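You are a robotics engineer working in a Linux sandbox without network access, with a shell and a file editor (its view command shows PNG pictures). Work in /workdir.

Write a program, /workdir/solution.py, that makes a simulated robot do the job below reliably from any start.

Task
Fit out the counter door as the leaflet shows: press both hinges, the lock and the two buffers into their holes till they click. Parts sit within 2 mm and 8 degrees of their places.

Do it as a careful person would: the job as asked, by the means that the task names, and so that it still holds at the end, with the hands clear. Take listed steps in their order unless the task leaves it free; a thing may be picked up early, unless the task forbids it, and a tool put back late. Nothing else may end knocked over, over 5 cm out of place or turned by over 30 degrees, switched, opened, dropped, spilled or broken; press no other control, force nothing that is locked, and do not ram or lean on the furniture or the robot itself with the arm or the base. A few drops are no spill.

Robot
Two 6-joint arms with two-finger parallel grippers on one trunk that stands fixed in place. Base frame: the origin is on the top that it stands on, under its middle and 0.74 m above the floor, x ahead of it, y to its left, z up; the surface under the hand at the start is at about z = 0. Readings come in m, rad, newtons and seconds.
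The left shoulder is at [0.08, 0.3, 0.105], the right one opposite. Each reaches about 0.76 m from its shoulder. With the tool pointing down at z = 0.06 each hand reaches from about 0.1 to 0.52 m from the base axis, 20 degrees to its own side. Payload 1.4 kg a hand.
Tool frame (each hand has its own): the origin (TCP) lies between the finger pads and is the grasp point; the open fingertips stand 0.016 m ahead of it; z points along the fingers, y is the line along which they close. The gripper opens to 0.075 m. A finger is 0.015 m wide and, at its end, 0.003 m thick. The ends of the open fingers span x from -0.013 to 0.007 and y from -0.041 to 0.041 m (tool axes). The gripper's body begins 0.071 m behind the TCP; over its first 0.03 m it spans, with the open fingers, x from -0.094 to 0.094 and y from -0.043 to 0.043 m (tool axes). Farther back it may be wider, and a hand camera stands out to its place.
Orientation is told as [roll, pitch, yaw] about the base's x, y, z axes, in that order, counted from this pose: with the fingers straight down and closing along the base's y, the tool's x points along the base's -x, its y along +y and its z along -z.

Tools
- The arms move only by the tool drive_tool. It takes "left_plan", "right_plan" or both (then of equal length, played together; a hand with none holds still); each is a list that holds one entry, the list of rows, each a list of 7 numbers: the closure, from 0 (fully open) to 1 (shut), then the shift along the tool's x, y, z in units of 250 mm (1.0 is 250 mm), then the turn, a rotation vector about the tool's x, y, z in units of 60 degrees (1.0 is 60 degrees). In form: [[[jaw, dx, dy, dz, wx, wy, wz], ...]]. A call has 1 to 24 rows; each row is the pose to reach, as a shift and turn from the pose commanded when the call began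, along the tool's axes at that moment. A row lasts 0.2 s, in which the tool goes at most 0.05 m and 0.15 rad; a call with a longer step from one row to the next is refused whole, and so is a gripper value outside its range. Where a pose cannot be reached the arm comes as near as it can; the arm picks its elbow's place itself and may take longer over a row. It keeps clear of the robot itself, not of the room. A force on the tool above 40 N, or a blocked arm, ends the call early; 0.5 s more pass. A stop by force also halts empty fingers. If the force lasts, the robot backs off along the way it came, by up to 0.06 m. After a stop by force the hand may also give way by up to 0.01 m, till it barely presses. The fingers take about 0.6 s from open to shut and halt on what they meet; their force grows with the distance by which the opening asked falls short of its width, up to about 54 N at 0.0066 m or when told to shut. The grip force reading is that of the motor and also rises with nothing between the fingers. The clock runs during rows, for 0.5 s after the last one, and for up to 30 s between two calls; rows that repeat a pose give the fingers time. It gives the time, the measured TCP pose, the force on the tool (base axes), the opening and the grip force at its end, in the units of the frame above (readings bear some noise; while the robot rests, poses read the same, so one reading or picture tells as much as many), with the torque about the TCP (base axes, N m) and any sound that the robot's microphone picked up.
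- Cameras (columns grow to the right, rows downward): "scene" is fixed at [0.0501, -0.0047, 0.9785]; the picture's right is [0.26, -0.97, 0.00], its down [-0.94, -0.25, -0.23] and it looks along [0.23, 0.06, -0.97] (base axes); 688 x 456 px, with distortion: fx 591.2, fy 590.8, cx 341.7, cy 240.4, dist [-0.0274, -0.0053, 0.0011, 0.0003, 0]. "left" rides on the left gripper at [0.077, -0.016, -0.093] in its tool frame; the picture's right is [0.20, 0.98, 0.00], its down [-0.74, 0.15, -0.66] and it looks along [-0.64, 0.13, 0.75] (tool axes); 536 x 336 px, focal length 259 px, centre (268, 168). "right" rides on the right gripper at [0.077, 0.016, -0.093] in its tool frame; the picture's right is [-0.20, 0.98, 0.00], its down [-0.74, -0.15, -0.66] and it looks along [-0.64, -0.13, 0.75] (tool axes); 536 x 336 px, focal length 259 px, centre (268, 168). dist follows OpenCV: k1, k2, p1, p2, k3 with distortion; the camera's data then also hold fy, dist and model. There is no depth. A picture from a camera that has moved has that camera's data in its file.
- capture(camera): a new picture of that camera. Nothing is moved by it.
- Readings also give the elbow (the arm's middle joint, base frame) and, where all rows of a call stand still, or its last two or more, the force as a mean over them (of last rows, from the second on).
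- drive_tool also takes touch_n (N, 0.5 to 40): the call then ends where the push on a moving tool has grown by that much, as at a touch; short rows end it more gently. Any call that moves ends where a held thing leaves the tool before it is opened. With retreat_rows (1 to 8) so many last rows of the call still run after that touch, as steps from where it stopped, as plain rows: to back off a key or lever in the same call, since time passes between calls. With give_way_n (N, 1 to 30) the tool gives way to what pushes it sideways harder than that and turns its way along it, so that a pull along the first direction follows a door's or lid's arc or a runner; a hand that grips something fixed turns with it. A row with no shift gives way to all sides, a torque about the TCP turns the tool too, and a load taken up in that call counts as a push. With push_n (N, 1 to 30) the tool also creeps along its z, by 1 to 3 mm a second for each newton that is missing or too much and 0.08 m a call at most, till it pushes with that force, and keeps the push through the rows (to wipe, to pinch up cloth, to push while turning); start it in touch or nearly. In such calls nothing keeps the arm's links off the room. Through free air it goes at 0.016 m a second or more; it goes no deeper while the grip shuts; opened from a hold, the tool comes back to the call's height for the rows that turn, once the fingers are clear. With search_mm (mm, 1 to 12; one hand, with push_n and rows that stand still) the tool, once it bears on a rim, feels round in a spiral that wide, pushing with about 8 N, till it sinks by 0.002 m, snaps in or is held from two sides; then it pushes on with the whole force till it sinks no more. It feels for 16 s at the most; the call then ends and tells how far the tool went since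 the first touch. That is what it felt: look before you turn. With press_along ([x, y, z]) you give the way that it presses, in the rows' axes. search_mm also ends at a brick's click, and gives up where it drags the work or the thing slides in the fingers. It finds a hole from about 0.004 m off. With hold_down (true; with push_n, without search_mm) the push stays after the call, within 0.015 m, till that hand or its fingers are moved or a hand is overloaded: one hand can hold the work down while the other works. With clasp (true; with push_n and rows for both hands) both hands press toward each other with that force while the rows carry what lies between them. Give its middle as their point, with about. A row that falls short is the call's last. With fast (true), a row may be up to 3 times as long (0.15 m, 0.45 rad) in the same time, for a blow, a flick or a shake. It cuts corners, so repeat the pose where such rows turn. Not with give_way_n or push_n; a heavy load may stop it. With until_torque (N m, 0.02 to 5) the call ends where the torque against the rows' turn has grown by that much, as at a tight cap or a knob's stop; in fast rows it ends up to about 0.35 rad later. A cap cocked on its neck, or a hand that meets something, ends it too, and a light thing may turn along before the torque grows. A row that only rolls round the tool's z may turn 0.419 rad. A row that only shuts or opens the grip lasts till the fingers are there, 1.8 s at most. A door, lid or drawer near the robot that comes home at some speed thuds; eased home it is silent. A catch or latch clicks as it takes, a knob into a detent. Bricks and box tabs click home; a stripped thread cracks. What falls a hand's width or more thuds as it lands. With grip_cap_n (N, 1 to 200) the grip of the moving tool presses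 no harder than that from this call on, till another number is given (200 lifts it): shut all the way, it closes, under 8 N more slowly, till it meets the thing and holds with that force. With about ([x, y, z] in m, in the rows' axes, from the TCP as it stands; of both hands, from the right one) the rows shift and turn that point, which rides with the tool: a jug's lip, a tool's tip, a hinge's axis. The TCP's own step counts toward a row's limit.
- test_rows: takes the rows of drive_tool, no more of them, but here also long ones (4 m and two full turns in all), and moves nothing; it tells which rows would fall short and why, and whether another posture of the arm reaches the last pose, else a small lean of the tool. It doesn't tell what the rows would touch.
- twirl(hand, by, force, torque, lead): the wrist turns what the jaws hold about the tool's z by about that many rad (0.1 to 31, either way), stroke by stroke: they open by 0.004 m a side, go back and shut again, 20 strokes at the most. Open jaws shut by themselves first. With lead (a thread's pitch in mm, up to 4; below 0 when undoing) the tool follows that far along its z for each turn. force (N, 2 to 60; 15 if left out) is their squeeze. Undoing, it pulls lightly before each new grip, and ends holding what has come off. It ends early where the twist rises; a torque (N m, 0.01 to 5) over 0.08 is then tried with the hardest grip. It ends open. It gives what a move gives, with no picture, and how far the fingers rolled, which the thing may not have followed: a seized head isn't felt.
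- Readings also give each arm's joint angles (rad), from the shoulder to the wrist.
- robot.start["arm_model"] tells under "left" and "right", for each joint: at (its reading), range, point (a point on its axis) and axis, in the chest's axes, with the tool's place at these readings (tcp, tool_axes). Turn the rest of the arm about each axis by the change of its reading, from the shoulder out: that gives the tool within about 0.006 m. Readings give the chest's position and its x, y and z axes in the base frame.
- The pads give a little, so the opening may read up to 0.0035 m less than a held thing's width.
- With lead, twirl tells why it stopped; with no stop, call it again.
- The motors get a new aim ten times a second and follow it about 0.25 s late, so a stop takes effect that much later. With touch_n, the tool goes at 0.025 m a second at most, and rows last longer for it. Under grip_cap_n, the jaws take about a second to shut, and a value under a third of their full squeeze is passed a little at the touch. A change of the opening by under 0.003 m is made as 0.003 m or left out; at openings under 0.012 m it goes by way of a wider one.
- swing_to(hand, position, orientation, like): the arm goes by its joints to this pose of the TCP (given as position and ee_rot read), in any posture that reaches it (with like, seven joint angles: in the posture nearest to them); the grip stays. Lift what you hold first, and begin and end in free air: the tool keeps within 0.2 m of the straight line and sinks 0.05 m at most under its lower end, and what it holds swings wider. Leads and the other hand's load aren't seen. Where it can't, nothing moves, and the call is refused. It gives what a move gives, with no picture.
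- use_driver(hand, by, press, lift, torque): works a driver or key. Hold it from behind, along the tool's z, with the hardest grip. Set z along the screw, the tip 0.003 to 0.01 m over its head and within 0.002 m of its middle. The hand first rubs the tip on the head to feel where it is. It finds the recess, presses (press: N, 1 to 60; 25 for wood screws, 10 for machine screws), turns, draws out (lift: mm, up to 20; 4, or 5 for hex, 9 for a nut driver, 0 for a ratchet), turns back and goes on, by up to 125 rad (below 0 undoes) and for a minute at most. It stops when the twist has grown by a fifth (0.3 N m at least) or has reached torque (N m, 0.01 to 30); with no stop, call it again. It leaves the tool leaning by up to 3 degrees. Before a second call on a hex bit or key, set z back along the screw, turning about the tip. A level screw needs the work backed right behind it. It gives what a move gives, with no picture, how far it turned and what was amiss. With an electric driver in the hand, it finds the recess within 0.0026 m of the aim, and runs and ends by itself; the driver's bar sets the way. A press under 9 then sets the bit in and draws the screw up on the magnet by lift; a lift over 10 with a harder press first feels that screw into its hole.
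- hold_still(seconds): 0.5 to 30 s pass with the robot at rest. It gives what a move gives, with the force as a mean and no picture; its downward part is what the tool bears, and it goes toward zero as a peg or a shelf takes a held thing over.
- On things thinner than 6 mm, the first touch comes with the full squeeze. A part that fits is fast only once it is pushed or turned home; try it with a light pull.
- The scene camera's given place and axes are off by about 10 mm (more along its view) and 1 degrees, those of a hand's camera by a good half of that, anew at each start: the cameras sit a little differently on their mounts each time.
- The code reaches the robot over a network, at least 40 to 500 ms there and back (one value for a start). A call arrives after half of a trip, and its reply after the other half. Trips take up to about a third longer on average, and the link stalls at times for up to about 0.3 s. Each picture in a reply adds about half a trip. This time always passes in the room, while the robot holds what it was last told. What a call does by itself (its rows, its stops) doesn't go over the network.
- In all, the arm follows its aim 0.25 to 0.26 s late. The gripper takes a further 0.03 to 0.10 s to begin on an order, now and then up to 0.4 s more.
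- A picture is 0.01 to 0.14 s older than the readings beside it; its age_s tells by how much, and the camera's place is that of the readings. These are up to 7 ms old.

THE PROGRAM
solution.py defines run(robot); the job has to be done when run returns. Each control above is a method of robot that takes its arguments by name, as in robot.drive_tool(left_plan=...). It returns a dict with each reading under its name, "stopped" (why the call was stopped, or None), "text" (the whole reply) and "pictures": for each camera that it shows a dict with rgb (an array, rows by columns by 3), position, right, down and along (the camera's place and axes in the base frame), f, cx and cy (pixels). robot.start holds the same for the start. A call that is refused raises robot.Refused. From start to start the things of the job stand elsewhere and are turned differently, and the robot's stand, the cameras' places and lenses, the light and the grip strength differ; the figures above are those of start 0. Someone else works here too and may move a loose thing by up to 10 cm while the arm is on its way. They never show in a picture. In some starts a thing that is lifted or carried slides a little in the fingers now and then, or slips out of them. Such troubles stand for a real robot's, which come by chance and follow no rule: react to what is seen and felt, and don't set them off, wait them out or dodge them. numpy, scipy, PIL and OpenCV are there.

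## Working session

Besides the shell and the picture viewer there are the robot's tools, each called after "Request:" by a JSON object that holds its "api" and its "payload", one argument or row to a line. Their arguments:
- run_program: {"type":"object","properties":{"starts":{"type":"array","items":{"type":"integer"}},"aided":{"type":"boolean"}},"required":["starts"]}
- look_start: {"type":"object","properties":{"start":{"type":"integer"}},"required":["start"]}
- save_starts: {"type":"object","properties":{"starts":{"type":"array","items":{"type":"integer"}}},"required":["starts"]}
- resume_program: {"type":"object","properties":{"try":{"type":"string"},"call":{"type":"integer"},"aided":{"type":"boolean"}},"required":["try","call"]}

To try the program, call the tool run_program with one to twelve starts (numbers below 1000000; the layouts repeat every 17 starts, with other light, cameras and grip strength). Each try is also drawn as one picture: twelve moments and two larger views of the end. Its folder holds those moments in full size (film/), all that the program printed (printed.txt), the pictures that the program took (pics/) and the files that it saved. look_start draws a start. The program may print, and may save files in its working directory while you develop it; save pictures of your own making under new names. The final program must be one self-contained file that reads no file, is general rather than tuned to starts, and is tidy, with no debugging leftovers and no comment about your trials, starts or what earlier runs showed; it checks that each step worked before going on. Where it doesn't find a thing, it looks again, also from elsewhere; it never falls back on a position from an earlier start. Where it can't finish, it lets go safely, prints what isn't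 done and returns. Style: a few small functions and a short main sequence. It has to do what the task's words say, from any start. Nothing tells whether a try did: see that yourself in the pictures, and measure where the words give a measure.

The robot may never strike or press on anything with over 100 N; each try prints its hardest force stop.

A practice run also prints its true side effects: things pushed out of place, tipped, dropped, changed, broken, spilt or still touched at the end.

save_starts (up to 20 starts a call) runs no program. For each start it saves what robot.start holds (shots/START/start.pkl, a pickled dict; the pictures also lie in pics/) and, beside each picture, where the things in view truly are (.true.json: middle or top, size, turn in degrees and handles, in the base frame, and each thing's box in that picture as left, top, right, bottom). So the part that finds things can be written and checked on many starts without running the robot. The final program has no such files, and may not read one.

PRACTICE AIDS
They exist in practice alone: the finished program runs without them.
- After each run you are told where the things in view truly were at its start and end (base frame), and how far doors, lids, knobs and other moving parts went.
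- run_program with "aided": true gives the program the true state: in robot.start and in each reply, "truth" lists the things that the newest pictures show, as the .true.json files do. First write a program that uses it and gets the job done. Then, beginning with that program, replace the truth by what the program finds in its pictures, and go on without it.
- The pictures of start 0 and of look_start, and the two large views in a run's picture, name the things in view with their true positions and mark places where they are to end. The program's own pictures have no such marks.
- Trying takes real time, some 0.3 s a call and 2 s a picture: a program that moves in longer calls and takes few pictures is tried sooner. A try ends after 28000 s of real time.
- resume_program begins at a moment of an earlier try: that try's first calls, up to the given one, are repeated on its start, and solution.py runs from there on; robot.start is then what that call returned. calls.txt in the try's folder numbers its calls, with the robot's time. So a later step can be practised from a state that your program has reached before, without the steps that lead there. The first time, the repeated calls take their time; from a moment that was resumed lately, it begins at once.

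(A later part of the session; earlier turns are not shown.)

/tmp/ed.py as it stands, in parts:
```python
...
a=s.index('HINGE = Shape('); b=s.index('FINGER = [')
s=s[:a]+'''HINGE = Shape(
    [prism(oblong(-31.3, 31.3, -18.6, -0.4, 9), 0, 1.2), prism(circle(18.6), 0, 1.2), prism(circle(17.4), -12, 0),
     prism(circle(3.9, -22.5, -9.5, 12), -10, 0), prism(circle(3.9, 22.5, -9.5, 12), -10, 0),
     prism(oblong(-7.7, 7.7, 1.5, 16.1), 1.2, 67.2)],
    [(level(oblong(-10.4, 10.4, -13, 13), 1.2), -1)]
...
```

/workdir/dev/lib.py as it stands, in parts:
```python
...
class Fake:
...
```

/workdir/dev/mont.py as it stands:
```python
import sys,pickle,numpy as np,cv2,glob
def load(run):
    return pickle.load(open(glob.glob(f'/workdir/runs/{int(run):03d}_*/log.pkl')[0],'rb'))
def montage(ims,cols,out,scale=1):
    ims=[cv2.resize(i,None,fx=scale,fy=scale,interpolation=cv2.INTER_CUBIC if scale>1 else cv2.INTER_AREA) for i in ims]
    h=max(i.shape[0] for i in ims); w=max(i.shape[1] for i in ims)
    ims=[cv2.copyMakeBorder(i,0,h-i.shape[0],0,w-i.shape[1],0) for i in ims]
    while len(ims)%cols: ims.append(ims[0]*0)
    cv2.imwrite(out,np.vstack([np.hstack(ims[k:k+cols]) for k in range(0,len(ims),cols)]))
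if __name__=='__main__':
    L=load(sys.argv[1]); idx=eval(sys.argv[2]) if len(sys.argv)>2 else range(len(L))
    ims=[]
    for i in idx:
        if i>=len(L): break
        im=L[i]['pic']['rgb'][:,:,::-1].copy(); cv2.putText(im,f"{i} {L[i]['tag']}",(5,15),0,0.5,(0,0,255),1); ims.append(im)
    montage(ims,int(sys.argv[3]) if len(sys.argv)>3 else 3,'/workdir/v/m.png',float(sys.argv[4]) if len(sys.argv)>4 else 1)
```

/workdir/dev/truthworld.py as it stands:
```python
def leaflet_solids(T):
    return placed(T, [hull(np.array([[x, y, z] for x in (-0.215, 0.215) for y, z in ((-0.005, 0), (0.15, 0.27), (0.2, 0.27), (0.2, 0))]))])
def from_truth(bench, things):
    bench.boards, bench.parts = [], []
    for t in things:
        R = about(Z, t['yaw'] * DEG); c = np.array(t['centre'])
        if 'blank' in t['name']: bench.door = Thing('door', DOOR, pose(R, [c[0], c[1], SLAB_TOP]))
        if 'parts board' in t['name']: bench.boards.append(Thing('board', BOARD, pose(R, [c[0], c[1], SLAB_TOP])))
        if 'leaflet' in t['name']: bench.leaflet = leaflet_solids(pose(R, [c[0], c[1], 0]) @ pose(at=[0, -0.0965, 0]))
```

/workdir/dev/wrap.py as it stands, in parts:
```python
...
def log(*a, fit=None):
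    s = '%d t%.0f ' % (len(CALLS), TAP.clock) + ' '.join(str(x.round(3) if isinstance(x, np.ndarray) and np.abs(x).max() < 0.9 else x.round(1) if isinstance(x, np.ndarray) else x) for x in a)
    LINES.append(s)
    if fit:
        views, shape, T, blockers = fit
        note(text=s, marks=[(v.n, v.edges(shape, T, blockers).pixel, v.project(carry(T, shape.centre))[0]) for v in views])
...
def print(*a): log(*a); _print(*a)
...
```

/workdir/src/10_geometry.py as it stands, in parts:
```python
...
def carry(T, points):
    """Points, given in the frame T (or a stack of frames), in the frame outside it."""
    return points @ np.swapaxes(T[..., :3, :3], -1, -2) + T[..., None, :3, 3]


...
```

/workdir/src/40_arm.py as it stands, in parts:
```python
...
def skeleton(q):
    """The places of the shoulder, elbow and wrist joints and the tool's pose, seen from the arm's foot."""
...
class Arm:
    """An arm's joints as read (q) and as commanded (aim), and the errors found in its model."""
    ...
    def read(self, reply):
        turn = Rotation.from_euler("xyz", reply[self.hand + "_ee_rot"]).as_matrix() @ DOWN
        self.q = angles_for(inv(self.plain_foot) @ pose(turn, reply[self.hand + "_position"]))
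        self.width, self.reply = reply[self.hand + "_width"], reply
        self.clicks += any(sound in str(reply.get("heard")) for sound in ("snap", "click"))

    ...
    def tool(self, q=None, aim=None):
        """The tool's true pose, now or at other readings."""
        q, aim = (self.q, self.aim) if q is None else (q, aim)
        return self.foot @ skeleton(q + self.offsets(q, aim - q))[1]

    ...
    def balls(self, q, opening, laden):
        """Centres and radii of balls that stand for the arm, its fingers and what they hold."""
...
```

View /workdir/v/m.png

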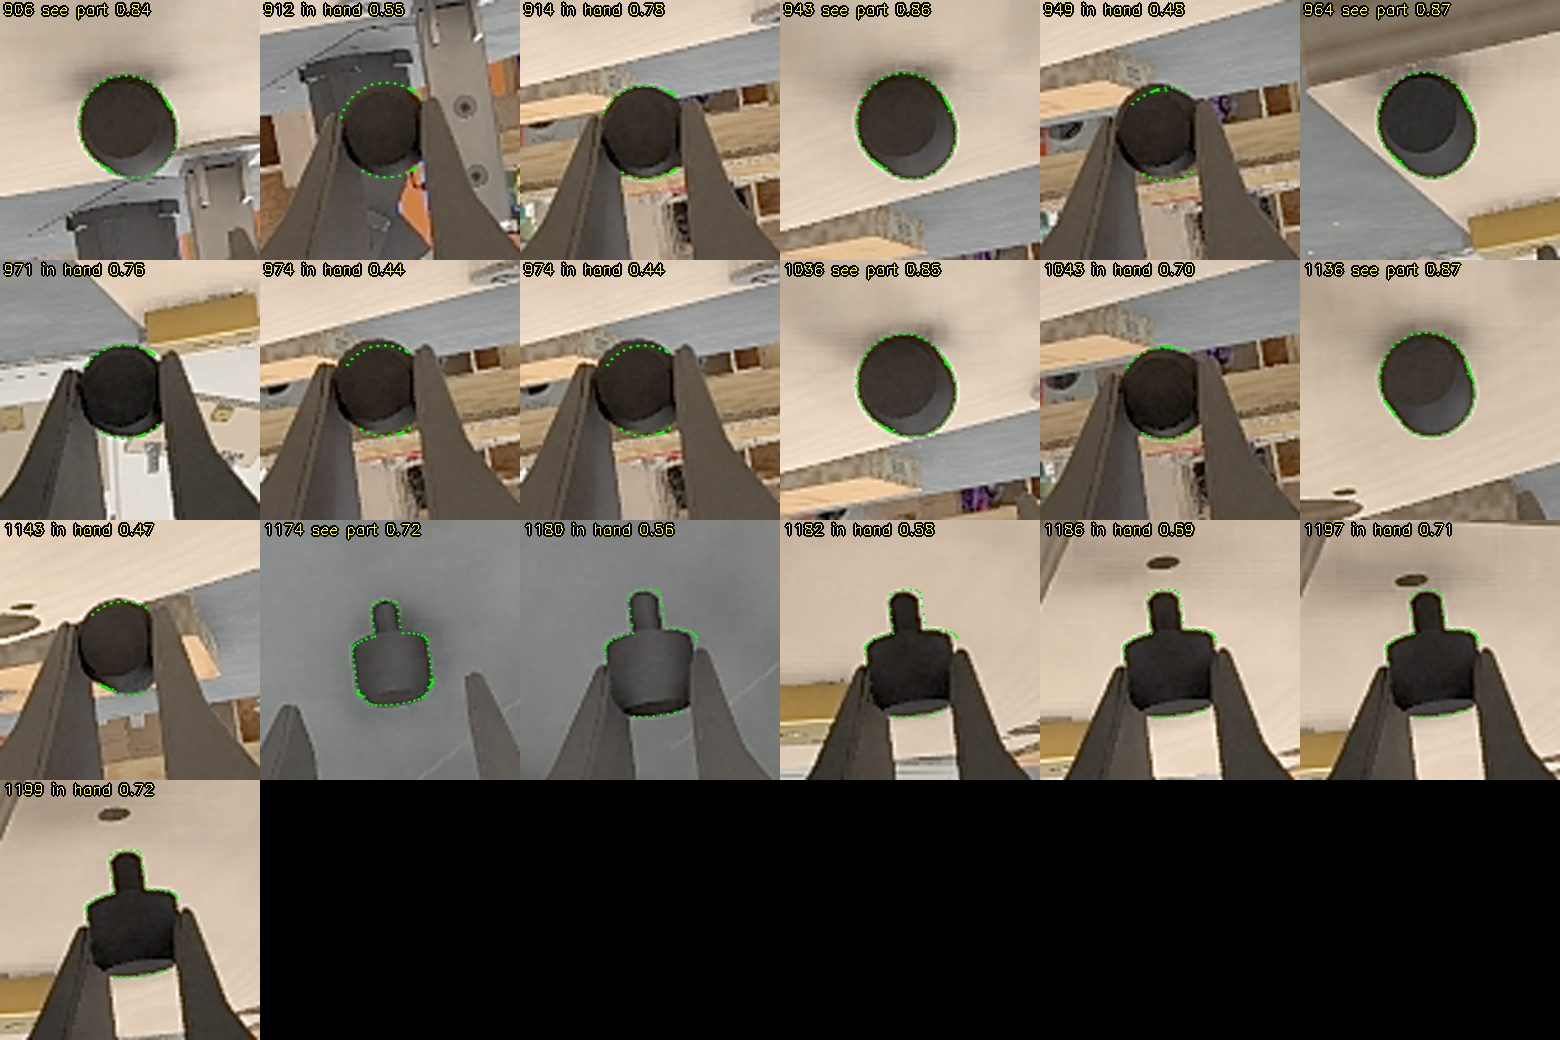

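```bash
cd /workdir/dev; awk '/plan hinge/{f=1} f' ../runs/017_start7/log.txt | grep -v "  door " | head -62 | cut -c1-170; cat > t24.py <<'E'
from lib import *
import re
for f in sorted(glob.glob('/workdir/runs/*/log.pkl')):
    L=pickle.load(open(f,'rb'))
    if not isinstance(L,dict): continue
    seen=[]
    for n,(name,kw,out) in enumerate(L['calls']):
        if "robot's body" in out.get('text','') or 'refused' in out:
            if 'refused' in out: print(f[-22:],n,out['refused'][:150]); continue
            r=Fake(); r.start=L['start']; a=Arm(r,'left' if 'left_plan' in kw else 'right'); a.read(out)
            if any(np.abs(a.q-q).max()<.1 for q in seen): continue
            seen.append(a.q); J=carry(a.foot,skeleton(a.q)[0]); C,R=a.balls(a.q,0.02,False)
            def seg(P,A,B): t=np.clip((P-A)@(B-A)/norm(B-A)**2,0,1); return norm(P-A-t[:,None]*(B-A),axis=1)
            d=seg(C,J[0],J[1])-R; d[:5]=9; e=seg(C,J[0]*[1,1,0],J[0])-R; e[:4]=9; m=seg(C,np.zeros(3),0.3*Z)-R
            print(f[-22:-8],n,a.hand,a.q,a.tool()[:3,3],'upper %.3f(%d) foot %.3f(%d) mast %.3f(%d)'%(d.min(),d.argmin(),e.min(),e.argmin(),m.min(),m.argmin()))
E
python t24.py; python - <<'E'
import pickle
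L=pickle.load(open('/workdir/runs/017_start0/log.pkl','rb')); print(L['calls'][1186][2]['text'][-500:]); print(L['start']['arm_model']['right'])
E
```

```text
117 t339 plan hinge
117 t339 pick hinge left cost 2.7 tilts -0 0 0.015 0.028999999999999998
121 t353   see part 0.65 [ 0.145  0.039 -0.011]
124 t363   gripped [ 0.057 -0.073  0.141  0.458  0.191  0.22 ] 0.0173
127 t367   in hand 0.59 [ 0.1 -2.5  0.1  1.1 -0.1  1.8] 0.0173
127 t367 Trying again: no free way for the left arm
136 t389   inspect hinge [0.359 0.222 0.048] tilt 1 0.58 [  0.5   0.6   0.6 174.9 226.5 209.5]
136 t389 plan hinge
136 t389 pick hinge left cost 2.9 tilts 1 0 0.015 0.028999999999999998
140 t404   see part 0.66 [ 1.5  1.3 -1.3]
142 t409   gripped [-0.106 -0.139 -0.321  0.145  0.463 -0.864] 0.0173
145 t412   in hand 0.60 [-0.1 -2.1  0.1  0.7 -0.2  2. ] 0.0173
145 t412 Trying again: no free way for the left arm
154 t435   inspect hinge [0.361 0.222 0.047] tilt 1 0.64 [  0.5   0.6   0.7 201.7 229.8 158.4]
154 t435 plan hinge
154 t435 pick hinge left cost 2.7 tilts -1 0 0.015 0.028999999999999998
158 t450   see part 0.49 [ 1.1 -0.2  0. ]
160 t455   gripped [-0.019 -0.078 -0.237 -0.448  0.067 -0.77 ] 0.0173
163 t459   in hand 0.59 [ 0.4 -2.7  0.1  0.9 -0.2  2.4] 0.0173
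166 t466   in hand 0.44 [-0.2  2.9 -0.2  1.1 -0.1  0.6] 0.0173
166 t466   in hand 0.49 [-0.4  1.  -0.1  0.9  0.   5.1] 0.0173
166 t466   fit [ 0.7 -0.2  0.3 -0.1 -0.1 24.6]
170 t482   in hand 0.52 [-0.   2.6 -0.  -2.5  0.1 -0.3] 0.0173
170 t482   fit [ 2.7 -0.1 -0.1  1.2 -0.1 18. ]
174 t494   light [-0.2  0.3  0.2 -1.5 -1.2 11.3] F[0.8, -1.0, 0.6] 
176 t513   search [-0.   0.4 -0.3 -2.  -0.6 11. ] F[0.3, 3.6, 9.5] the left tool went since the first touch: [0.0001, 0.0, 0.0]
178 t518   twist [-0.4  1.1 -1.9 -1.5 -1.1 11.1] F[0.3, 0.3, 11.4] 
179 t518   in hand 0.43 [-0.   2.5 -0.1 -2.   0.  -0. ] 0.0173
179 t518   in hand 0.42 [ 0.2  0.5 -0.1 -1.5  0.1  1.4] 0.0173
179 t518 Trying again: the hinge slipped
189 t540   inspect hinge [0.125 0.042 0.01 ] tilt 108 0.29 [  0.3   0.2   0.4 171.5 165.5 113. ]
198 t568   peak hinge [0.124 0.044 0.01 ] 0.32
204 t581   inspect hinge [0.118 0.039 0.017] tilt 90 0.49 [  0.5   0.4   0.5 254.5 205.3 210.5]
204 t581 plan hinge
204 t581 pick hinge left cost 3.1 tilts 1 0 0.015 0.028999999999999998
207 t599   see part 0.25 [-0.3  1.  -1.3]
207 t599 Trying again: the hinge is not where it was
215 t616   inspect hinge [0.361 0.222 0.045] tilt 1 0.21 [  0.3   0.2   0.2 160.  182.9 191.2]
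268 t743   peak hinge [ 0.364 -0.296  0.028] 0.33
275 t760   inspect hinge [ 0.372 -0.299  0.046] tilt 1 0.53 [  0.4   0.6   0.5 223.6 229.7 171.8]
275 t760 plan hinge
275 t760 pick hinge right cost 3.3 tilts -1 0 0.015 0.028999999999999998
278 t771   see part 0.64 [ 0.031 -0.705 -0.649]
280 t777   gripped [-0.1  0.4 -0.2  1.2  0.2  0.1] 0.0173
283 t780   in hand 0.39 [-0.1 -0.3 -0.   2.6  0.2  3.5] 0.0173
283 t780   in hand 0.57 [ 0.2 -1.5 -0.2  1.7 -0.   9. ] 0.0173
285 t786   in hand 0.40 [ 0.1  0.6 -0.  -1.1 -0.   1.3] 0.0173
285 t786   in hand 0.40 [ 0.1  0.6 -0.  -1.1 -0.   1.3] 0.0173
285 t786 Trying again: the hinge slipped
286 t788     ! stopped in row 7 (right hand): the force on the tool changed by as much as was asked; the commanded pose now lies on the row's line, as far along as the to
297 t815   inspect hinge [0.179 0.046 0.056] tilt 1 0.4 [  0.6   0.3   0.3 165.2 185.4 217.2]
306 t846   peak hinge [0.184 0.048 0.028] 0.36
306 t846   peak hinge [0.12  0.052 0.01 ] 0.17
313 t864   inspect hinge [0.178 0.048 0.057] tilt 0 0.37 [  0.3   0.5   0.3 198.6 164.2 224.6]
319 t888   inspect hinge [0.117 0.039 0.018] tilt 89 0.48 [  0.5   0.5   0.4 144.8 219.8 214.5]
319 t888 plan hinge
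319 t888 Trying again: no grip reaches it
319 t888 ^^^^^^^^^^^^^^^^^^^^^^^^^^^^^^^^^^^^^^^^^^^^^^^^^^^^^^^^^^^^^^^^^^^^^^^^^^^^^^^^^^^^^^^^^^^^^^^^^^^^^^^^^^^^^^^^^^^^^^^
  File "solution.py", line 1556, in log
    s = '%d t%.0f ' % (len(CALLS), TAP.clock) + ' '.join(str(x.round(3) if isinstance(x, np.ndarray) and np.abs(x).max() < 0.9 else x.round(1) if isinstance(x, np.ndarray
                                                ~~~~~~~~^^^^^^^^^^^^^^^^^^^^^^^^^^^^^^^^^^^^^^^^^^^^^^^^^^^^^^^^^^^^^^^^^^^^^^^^^^^^^^^^^^^^^^^^^^^^^^^^^^^^^^^^^^^^^^^^^^
  File "solution.py", line 1556, in <genexpr>
uns/014_start0 6 right [ 2.07 -0.16  1.14  1.51  0.36  1.9 ] [-0.07 -0.02  0.36] upper 0.208(5) foot 0.338(9) mast 0.076(32)
uns/014_start0 10 right [ 1.97 -0.23  1.32  1.47  0.33  1.44] [-0.04 -0.04  0.32] upper 0.209(5) foot 0.305(15) mast 0.041(74)
uns/014_start0 13 right [ 2.1  -0.21  1.31  1.51  0.47  1.83] [-0.05 -0.03  0.32] upper 0.208(5) foot 0.313(12) mast 0.051(74)
uns/014_start0 20 right [ 2.19 -0.67  2.21  0.65  0.88  1.47] [-0.02 -0.02  0.25] upper 0.199(5) foot 0.219(15) mast 0.012(74)
uns/014_start0 93 right [-1.51 -0.54  2.58  0.98  0.45 -0.57] [-0.03 -0.42  0.06] upper 0.058(23) foot 0.065(17) mast 0.153(0)
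uns/014_start0/log.pkl 96 row 12 steps farther than a row can; nothing moved
uns/017_start0 1186 right [ 1.27 -0.77  2.71  0.47  0.2   0.31] [ 0.14 -0.1   0.05] upper 0.048(21) foot 0.039(21) mast 0.129(14)
uns/017_start0 1229 right [ 1.3  -0.89  2.74  0.47  0.23  0.32] [ 0.14 -0.1   0.06] upper 0.046(21) foot 0.037(21) mast 0.131(11)
0.4, 0.8, 1.6]
right_moment: [-0.05, 0.06, 0.0]
right_width: 0.0146
right_finger_force: 53.7
right_joint angles: [1.271, -0.775, 0.0, 2.712, 0.469, 1.768, 0.312]
right_elbow: [0.011, -0.457, 0.294]
right hand out of reach, approached as far as the arm can: row 4 (row 4: the arm would meet the robot's body; short by 0.007 m and 0.035 rad)
right joints allow a turn about the tool's z of: [1.92, 0.0]
chest position: [-0.0, -0.0, 0.105]
chest axes: [[1.0, 0.0, 0.0], [0.0, 1.0, 0.0], [0.0, 0.0, 1.0]]
{'at': [0.01047, 0.45012, 0.0, 1.2891, 1.42122, 1.55718, 0.01902], 'range': [[-2.58309, 3.01942], [-1.53589, 2.05949], [0.0, 0.0], [0.03491, 3.05433], [-1.53589, 1.53589], [0.03491, 3.10669], [-2.05949, 2.05949]], 'point': [[0.06, -0.3, -0.0409], [0.08, -0.2998, 0.0], [0.08, -0.2998, 0.0], [0.1948, -0.2986, 0.2377], [0.4464, -0.2959, 0.2558], [0.4845, -0.2955, 0.1811], [0.4444, -0.2955, 0.1466]], 'axis': [[0.0, 0.0, 1.0], [-0.0105, 0.9999, 0.0], [0.0, 0.0, 0.0], [-0.0105, 0.9999, 0.0], [-0.0105, 0.9999, 0.0], [-0.9998, -0.0105, 0.0187], [-0.0188, 0.0134, -0.9997]], 'slides': [False, False, False, False, False, False, False], 'tcp': [0.3979, -0.2933, 0.0164], 'tool_axes': [[-0.9998, 0.0086, 0.019], [0.0088, 0.9999, 0.0133], [-0.0188, 0.0134, -0.9997]]}
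```

```bash
cd /workdir; wc -l src/*; cat src/10_geometry* src/20_shapes* src/30_vision*
```

```text
  115 src/10_geometry.py
  132 src/20_shapes.py
  159 src/30_vision.py
  209 src/40_arm.py
  199 src/50_bench.py
   52 src/60_survey.py
   90 src/62_find.py
   68 src/65_survey.py
  140 src/70_plan.py
  102 src/75_parts.py
  164 src/80_handle.py
   93 src/90_main.py
 1523 total
"""Fit out the counter door: press in both hinges, then the lock, then the two buffers.

The arms calibrate themselves on the door and the parts boards, find each part by fitting its
shape to the pictures, and plan a grip that suits both the part's rest and its hole.
"""
from collections import namedtuple
from functools import lru_cache
from itertools import permutations, product

import cv2
import numpy as np
from numpy.linalg import inv, norm
from scipy.optimize import least_squares
from scipy.sparse.csgraph import dijkstra
from scipy.spatial import ConvexHull
from scipy.spatial.transform import Rotation

MM, DEG = 0.001, np.pi / 180
X, Y, Z = np.eye(3)


# ---------------------------------------------------------------- poses and solids

def pose(turn=None, at=(0.0, 0.0, 0.0)):
    """A 4x4 pose, or a stack of them, from rotation matrices and places."""
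    turn, at = np.eye(3) if turn is None else turn, np.asarray(at, float)
    out = np.zeros(np.broadcast_shapes(turn.shape[:-2], at.shape[:-1]) + (4, 4))
    out[..., :3, :3], out[..., :3, 3], out[..., 3, 3] = turn, at, 1
    return out


def about(axis, angle):
    """Rotation matrices about a unit axis."""
    k, a = np.cross(np.eye(3), axis), np.asarray(angle, float)[..., None, None]
    return np.eye(3) + np.sin(a) * k + (1 - np.cos(a)) * (k @ k)


def twist(x):
    """The pose given by a rotation vector followed by a shift."""
    return pose(Rotation.from_rotvec(x[..., :3]).as_matrix(), x[..., 3:])


def untwist(T):
    return np.concatenate([Rotation.from_matrix(T[..., :3, :3]).as_rotvec(), T[..., :3, 3]], -1)


def raised(T, height):
    return pose(at=np.multiply.outer(height, Z)) @ T


def carry(T, points):
    """Points, given in the frame T (or a stack of frames), in the frame outside it."""
    return points @ np.swapaxes(T[..., :3, :3], -1, -2) + T[..., None, :3, 3]


def unit(v):
    return v / np.maximum(norm(v, axis=-1, keepdims=True), 1e-12)


def lattice(*axes):
    return np.stack(np.meshgrid(*axes, indexing="ij"), -1).reshape(-1, len(axes)).astype(float)


def span(reach, step):
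    return np.arange(-round(reach / step), round(reach / step) + 1) * step


def hull(points):
    """A convex solid as rows (normal, offset), which are negative inside it."""
    return np.unique(ConvexHull(points).equations.round(7), axis=0)


def box(low, high):
    return np.c_[np.r_[np.eye(3), -np.eye(3)], np.r_[-np.array(high, float), low]]


def placed(T, solids, grow=0.0):
    back = inv(T)
    return [solid @ back - [0, 0, 0, grow] for solid in solids]


def beam(start, end, radius):
    along = unit(end - start)
    side = unit(np.cross(along, Z + 0.01 * X))
    frame = pose(np.c_[side, np.cross(along, side), along], start)
    return placed(frame, [box([0, 0, 0], [0, 0, norm(end - start)])], radius)[0]


def stacked(solids):
    return np.concatenate(solids).astype("f4"), np.cumsum([0] + [len(s) for s in solids[:-1]])


def distance(solids, points):
    """How far, at least, each point lies outside all the solids."""
    planes, firsts = stacked(solids)
    flat, out = points.reshape(-1, 3).astype("f4"), []
    for chunk in np.array_split(flat, len(flat) // 8000 + 1):
        heights = planes[:, :3] @ chunk.T + planes[:, 3:]
        out.append(np.min([h.max(0) for h in np.split(heights, firsts[1:])], 0))
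    return np.concatenate(out).reshape(points.shape[:-1])


def crosses(solids, starts, ends):
    """Which of the segments pass through a solid."""
    if not solids or not len(starts):
        return np.zeros(len(starts), bool)
    planes, firsts = stacked(solids)
    a = starts.astype("f4") @ planes[:, :3].T + planes[:, 3]
    slope = (ends - starts).astype("f4") @ planes[:, :3].T + np.float32(1e-12)
    t = -a / slope
    enter = np.maximum.reduceat(np.where(slope < 0, t, 0), firsts, axis=1)
    leave = np.minimum.reduceat(np.where(slope < 0, 1, t), firsts, axis=1)
    return (np.maximum(enter, 0) < np.minimum(leave, 1)).any(1)


# ---------------------------------------------------------------- shapes (drawn in mm)

def circle(r, x=0.0, y=0.0, n=24):
    angles = (np.arange(n) + 0.5) * 2 * np.pi / n
    return np.c_[x + r * np.cos(angles), y + r * np.sin(angles)]


def oblong(x0, x1, y0, y1, r=0.0):
    """A rectangle's outline, its corners rounded by r."""
    corners = np.array([[x1 - r, y1 - r], [x0 + r, y1 - r], [x0 + r, y0 + r], [x1 - r, y0 + r]])
    return np.repeat(corners, 6, 0) + circle(r) if r else corners


def level(outline, z):
    return np.c_[outline, np.full(len(outline), z)] * MM


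def prism(outline, z0, z1, top=None):
    return level(outline, z0), level(outline if top is None else top, z1)


def stations(loop, pitch):
    """Evenly spaced points round a loop, with the direction and the number of the side of each."""
    sides = np.roll(loop, -1, 0) - loop
    ends = np.cumsum(norm(sides, axis=1))
    count = max(8, round(ends[-1] / pitch))
    run = (np.arange(count) + 0.5) * ends[-1] / count
    side = np.searchsorted(ends, run)
    way = unit(sides[side])
    return loop[side] + sides[side] - (ends[side] - run)[:, None] * way, way, side


def skin_points(pieces, extra=16):
    """The pieces' main corners, and more points in the widest gaps between them."""
    chosen = np.unique(np.vstack([loop[::len(loop) // 4] for piece in pieces for loop in piece]), axis=0)
    dense = np.vstack([stations(loop, 3 * MM)[0] for low, high in pieces for loop in np.linspace(low, high, 7)])
    for _ in range(extra):
        chosen = np.vstack([chosen, dense[norm(dense[:, None] - chosen, axis=2).min(1).argmax()]])
    return chosen


class Shape:
    """Convex pieces and flat marks on them, with samples of the edges that a camera sees.

    A tone says whether the thing or the mark is lighter (1) or darker (-1) than what is round it.
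    """

    def __init__(self, pieces, marks=(), tone=0, pitch=2.5, edges=True):
        self.solids = [hull(np.vstack(piece)) for piece in pieces]
        self.cores = placed(np.eye(4), self.solids, -0.25 * MM)
        self.boxes = [box(np.vstack(piece).min(0), np.vstack(piece).max(0)) for piece in pieces]
        self.corners = np.vstack([np.vstack(piece) for piece in pieces])
        self.centre = (self.corners.min(0) + self.corners.max(0)) / 2
        self.skin = skin_points(pieces)
        self.tone, self.rows = tone, []
        for low, high in pieces if edges else ():
            self.add_piece(low, high, pitch * MM)
        for loop, mark_tone in marks:
            at, way, _ = stations(loop, min(pitch * MM, np.ptp(loop, axis=0).max() / 4))
            up = unit(np.cross(loop, np.roll(loop, -1, 0)).sum(0))
            self.add(at + 0.05 * MM * up, way, up, up, np.cross(way, up), mark_tone, False)
        rows = np.vstack(self.rows or [np.zeros((1, 17))])
        rows = rows[distance(self.solids, rows[:, :3] + 0.2 * MM * rows[:, 9:12]) > 0.1 * MM]
        self.at, self.way, self.face_a, self.face_b, self.out = np.split(rows[:, :15], 5, 1)
        self.tones, self.outline_only = rows[:, 15], rows[:, 16] > 0

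    def add(self, at, way, face_a, face_b, out, tone, outline_only):
        columns = [np.broadcast_to(v, at.shape) for v in (at, way, face_a, face_b, out)]
        self.rows.append(np.hstack(columns + [np.tile([tone, outline_only], (len(at), 1))]))

    def add_piece(self, low, high, pitch):
        faces = unit(np.cross(np.roll(low, -1, 0) - low, high - low))
        for loop, lid in ((low, -Z), (high, Z)):
            at, way, side = stations(loop, pitch)
            self.add(at, way, lid, faces[side], lid + faces[side], self.tone, self.tone != 0)
        for a, b, face, before in zip(low, high, faces, np.roll(faces, 1, 0)):
            count = int(norm(b - a) / pitch + 0.3)
            at = a + (b - a) * (np.arange(count)[:, None] + 0.5) / max(count, 1)
            self.add(at, unit(b - a), face, before, face + before, self.tone, self.tone != 0 or len(low) > 8)

    def visible(self, eye):
        """The numbers of the edge samples that show from a point in the shape's own frame."""
        sight = eye - self.at
        a, b = (sight * self.face_a).sum(1) > 0, (sight * self.face_b).sum(1) > 0
        shown = np.flatnonzero(np.where(self.outline_only, a ^ b, a | b))
        at = self.at[shown]
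        if self.tone:
            beyond = at + 0.5 * MM * unit(self.out[shown])
            return shown[~crosses(self.solids, 2 * beyond - eye, eye)]
        return shown[~crosses(self.cores, at, eye)]


def slab(outline, thickness, holes=()):
    marks = [(level(outline, 0), 1)] + [(level(circle(r, x, y), 0), -1) for x, y, r in holes]
    (x0, y0), (x1, y1) = outline.min(0), outline.max(0)
    return Shape([prism(oblong(x0, x1, y0, y1), -thickness, 0)], marks, pitch=5, edges=False)


def finger_pieces(side, profile):
    """A finger from rows (z, rear x, front x, inner y, outer y), as it stands when shut."""
    loops = [level(oblong(x0, x1, *np.sort([side * y0, side * y1])), z)
             for z, x0, x1, y0, y1 in profile]
    return list(zip(loops, loops[1:]))


SLAB_TOP = 18 * MM
CUPS, LOCK_HOLE, BUFFER_HOLES = [(-95, 78), (95, 78)], (0, -74), [(-138, -82), (138, -82)]
DOOR = slab(oblong(-160, 160, -100, 100), 18,
            [(x, y, 17.6) for x, y in CUPS] + [(x + s, y - 9.5, 4.1) for x, y in CUPS for s in (-22.5, 22.5)]
            + [(*LOCK_HOLE, 9.6), (-13.5, -60.5, 2.7), (13.5, -60.5, 2.7)] + [(x, y, 3.1) for x, y in BUFFER_HOLES])
BOARD = slab(oblong(-62.5, 62.5, -90, 90, 6), 18)
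LEAFLET = slab(oblong(-210, 210, 0, 306), 3)
LEAFLET_LEAN = pose(about(X, 60 * DEG))

# A part's origin is the point that comes to lie in the middle of its hole's mouth; z is up.
HINGE = Shape(
    [prism(oblong(-31.3, 31.3, -18.6, -0.4, 9), 0, 1.2), prism(circle(18.6), 0, 1.2), prism(circle(17.4), -12, 0),
     prism(circle(3.9, -22.5, -9.5, 12), -10, 0), prism(circle(3.9, 22.5, -9.5, 12), -10, 0),
     prism(oblong(-7.7, 7.7, 1.5, 16.1), 1.2, 67.2)],
    [(level(oblong(-10.4, 10.4, -13, 13), 1.2), -1)]
    + [(level(circle(3.7, x, -9.5), 1.2), -1) for x in (-22.5, 22.5)]
    + [(level(circle(3.1, 0, z), -1.5) @ about(X, -90 * DEG), -1) for z in (31.7, 49.7)])
LOCK = Shape(
    [prism(oblong(-19.7, 19.7, -19.7, 19.7), 0, 13), prism(oblong(-8.5, 8.5, -24.3, -19.7), 3.9, 9.5),
     prism(circle(9.3), -16, 0), prism(circle(2.4, -13.5, 13.5, 12), -13, 0), prism(circle(2.4, 13.5, 13.5, 12), -13, 0)],
    [(level(circle(2.8, x, 13.6), 13), -1) for x in (-13.6, 13.6)], pitch=2)
BUFFER = Shape([prism(circle(7.9), 0, 9.1), prism(circle(7.9), 9.1, 11.3, circle(6.1)), prism(circle(2.8, n=12), -8.7, 0)],
               tone=-1, pitch=1.3)

FINGER = [(-71, -94, 7, 4, 27), (-55, -94, 6.6, 3.1, 24), (-29.5, -62, 6.6, 1.8, 13.8),
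          (-14.6, -43.5, 6.5, 0.9, 7.6), (-2.1, -28, 6.3, 0.2, 5.5), (14.3, -7.5, 6.3, 0, 2.8)]
FINGERS = {side: Shape(finger_pieces(side, FINGER), edges=False) for side in (-1, 1)}
# ---------------------------------------------------------------- fitting shapes to pictures

Edges = namedtuple("Edges", "at pixel normal tone length")
Matches = namedtuple("Matches", "at pixel normal weight")
BINS, CHANCE = 16, 0.3


class View:
    """A picture, the pose of its camera, and the solids that stood in the way of it."""

    def __init__(self, picture, camera, blockers):
        self.rgb, self.camera, self.blockers = picture["rgb"], camera, blockers
        self.focal = np.array([picture["f"], picture.get("fy", picture["f"])])
        self.middle = np.array([picture["cx"], picture["cy"]]) - 0.5
        if "dist" in picture:
            lens = np.c_[np.r_[np.diag(self.focal), [[0, 0]]], np.r_[self.middle, 1]]
            self.rgb = cv2.undistort(self.rgb, lens, np.array(picture["dist"], float))
        self.size = np.array(self.rgb.shape[1::-1])

    @property
    def eye(self):
        return self.camera[:3, 3]

    def project(self, points, camera=None):
        camera = self.camera if camera is None else camera
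        local = (points - camera[:3, 3]) @ camera[:3, :3]
        return local[..., :2] / np.maximum(local[..., 2:], 1e-3) * self.focal + self.middle

    def inside(self, pixels, border=0):
        return ((pixels >= border) & (pixels <= self.size - 1 - border)).all(-1)

    def sees(self, points, blockers=(), border=4):
        return self.inside(self.project(points), border) & ~crosses(self.blockers + list(blockers), points, self.eye)

    def edges(self, shape, T, blockers=()):
        """The shape's visible edge samples, as they would lie in the picture."""
        eye = carry(inv(T), self.eye)[0]
        shown = shape.visible(eye)
        shown = shown[self.sees(carry(T, shape.at[shown]), blockers)]
        at = shape.at[shown]
        pixel, ahead, outside = (self.project(carry(T, at + 1e-4 * v))
                                 for v in (0, shape.way[shown], shape.out[shown]))
        normal = unit(ahead - pixel)[:, ::-1] * [1, -1]
        normal *= np.where(((outside - pixel) * normal).sum(1) < 0, -1, 1)[:, None]
        length = norm(np.cross(shape.way[shown], unit(at - eye)), axis=1).astype("f4")
        return Edges(at, pixel, normal, shape.tones[shown], length)

    @lru_cache(maxsize=16)
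    def edge_maps(self, spread):
        """Per direction, how much each pixel is like an edge: first those that get darker, then any."""
        if spread:
            disc = cv2.getStructuringElement(cv2.MORPH_ELLIPSE, (2 * spread + 1,) * 2)
            return np.array([cv2.dilate(layer, disc) for layer in self.edge_maps(0)])
        image = cv2.GaussianBlur(self.rgb.astype("f4"), (0, 0), 0.8)
        scale = 8 * (cv2.GaussianBlur(image.mean(2), (0, 0), 1.5)[..., None] + 25)
        gx, gy = cv2.Sobel(image, -1, 1, 0) / scale, cv2.Sobel(image, -1, 0, 1) / scale
        xx, xy, yy, dx, dy = (g @ np.full(3, 1 / 3, "f4") for g in (gx * gx, gx * gy, gy * gy, gx, gy))
        darker, lighter, either = [], [], []
        for c, s in zip(*(f(np.arange(BINS // 2, dtype="f4") * 2 * np.pi / BINS) for f in (np.cos, np.sin))):
            power = np.maximum(c * c * xx + 2 * c * s * xy + s * s * yy, 0)
            like = (255 * power / (power + 0.04 ** 2) * (power / (xx + yy + 1e-9)) ** 3).astype("u1")
            falls = c * dx + s * dy < 0
            darker.append(like * falls), lighter.append(like * ~falls), either.append(like)
        return np.array(darker + lighter + either)

    def likeness(self, edges, shifts, spread):
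        """The summed edge likeness of the samples, for each of some shifts in pixels."""
        turn = np.arctan2(edges.normal[:, 1], edges.normal[:, 0]) + np.pi * (edges.tone < 0)
        way = np.rint(turn * BINS / (2 * np.pi)).astype(int) % BINS
        layer = np.where(edges.tone == 0, BINS + way % (BINS // 2), way)
        (width, height), maps = self.size, self.edge_maps(spread)
        index = layer * width * height + np.rint(edges.pixel).astype(int) @ [1, width]
        moved = index + (np.rint(shifts).astype(int) @ [1, width])[:, None]
        return maps.take(moved, mode="clip") @ edges.length / 255

    def match(self, edges, reach):
        """For each edge sample, the likeliest edge of the picture along its normal."""
        steps = span(reach + 1, 0.5)
        grid = (edges.pixel[:, None] + edges.normal[:, None] * steps[:, None]).astype("f4")
        along = edges.normal[:, None, ::-1].astype("f4") * np.float32([0.7, -0.7])
        image = self.rgb.astype("f4")
        line = sum(cv2.remap(image, grid + k * along, None, cv2.INTER_CUBIC, borderMode=cv2.BORDER_REPLICATE)
                   for k in (-1, 0, 1)) / 3
        change, tone = line[:, 2:] - line[:, :-2], edges.tone[:, None]
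        slope = np.where(tone == 0, norm(change, axis=2) / 3 ** 0.5, -tone * change.mean(2))
        before, here, after = slope[:, :-2], slope[:, 1:-1], slope[:, 2:]
        contrast = np.maximum(here, 0) / (line[:, 2:-2].mean(2) + 25)
        strength = contrast ** 2 / (contrast ** 2 + 0.08 ** 2) * (here >= before) * (here > after)
        pick = np.arange(len(grid)), (strength * np.exp(-(steps[2:-2] / reach) ** 2)).argmax(1)
        peak = np.clip(0.25 * (after - before) / np.maximum(2 * here - before - after, 1e-6), -0.25, 0.25)
        offset = steps[2:-2][pick[1]] + peak[pick]
        return Matches(edges.at, edges.pixel + edges.normal * offset[:, None], edges.normal, strength[pick])

    def misses(self, matches, T, camera=None):
        return ((self.project(carry(T, matches.at), camera) - matches.pixel) * matches.normal).sum(1)


def agreement(views, shape, T, blockers=(), play=0.0):
    """How well, from 0 to 1, the pictures show the shape at this pose, give or take some pixels; and on how many samples."""
    total = count = 0
    for view in views:
        edges = view.edges(shape, T, blockers)
        if len(edges.at):
            matches = view.match(edges, 1.5 + play)
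            miss = view.misses(matches, T) + lattice(span(play, 0.5), span(play, 0.5)) @ edges.normal.T
            total += (np.exp(-miss ** 2) @ (matches.weight * edges.length)).max()
            count += edges.length.sum()
    return total / (count + 8), count


def sweep(views, shape, poses, shifts, blockers=(), spread=1, keep=3):
    """Try each pose at each shift and give the few that match the pictures best."""
    found = []
    for T in poses:
        total, centre = np.zeros(len(shifts)), carry(T, shape.centre)
        for view in views:
            edges = view.edges(shape, T, blockers)
            total += view.likeness(edges, view.project(centre + shifts) - view.project(centre), spread)
            total -= CHANCE * edges.length.sum()
        found.append((total.max(), pose(at=shifts[total.argmax()]) @ T))
    return [T for _, T in sorted(found, key=lambda f: -f[0])[:keep]]


def pull(view, matches, T, frame, reach):
    """Weighted linear equations for the twist of T, in a frame's axes, that puts its edges on their matches."""
    miss = view.misses(matches, T)
    slope = np.stack([view.misses(matches, pose(at=1e-5 * axis) @ T) - miss for axis in frame[:3, :3].T], 1) / 1e-5
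    weight = np.sqrt(matches.weight) / (1 + (3 * miss / reach) ** 2) / reach
    return np.c_[np.cross(carry(inv(frame) @ T, matches.at), slope), slope, miss] * weight[:, None]


def refine(views, shape, T, doubt, blockers=(), frame=None, reaches=(3, 2, 1.5, 1.5), expected=None):
    """Pull a pose onto the pictures' edges; doubt is its spread (turn, shift) in a frame's axes."""
    frame = pose(at=carry(T, shape.centre)[0]) if frame is None else frame
    expected = T if expected is None else expected
    for reach in reaches:
        seen = [(view, view.edges(shape, T, blockers)) for view in views]
        seen = [(view, view.match(edges, reach)) for view, edges in seen if len(edges.at)]
        for _ in range(3):
            prior = np.c_[np.eye(6), untwist(inv(frame) @ T @ inv(expected) @ frame)] / doubt[:, None]
            rows = np.vstack([prior] + [pull(view, matches, T, frame, reach) for view, matches in seen])
            T = frame @ twist(np.linalg.lstsq(rows[:, :6], -rows[:, 6], rcond=None)[0]) @ inv(frame) @ T
    return T


def best_fit(views, shape, families, shifts, doubt, blockers, spread=1, frame=None):
    """The agreement and the pose of the best fit near any of some families of poses, at any of the shifts."""
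    reaches = (*range(2 * spread + 1, 2, -2), 2, 1.5, 1.5)
    fits = [refine(views, shape, T, doubt, blockers, frame, reaches)
            for poses in families for T in sweep(views, shape, poses, shifts, blockers, spread)]
    scores, counts = np.array([agreement(views, shape, T, blockers, 2.0 * (len(views) > 1)) for T in fits]).T
    best = ((scores - CHANCE) * counts).argmax()
    return scores[best], fits[best]


def spread_of(turn, shift):
    return np.r_[np.broadcast_to(turn, 3) * DEG, np.broadcast_to(shift, 3) * MM]
```

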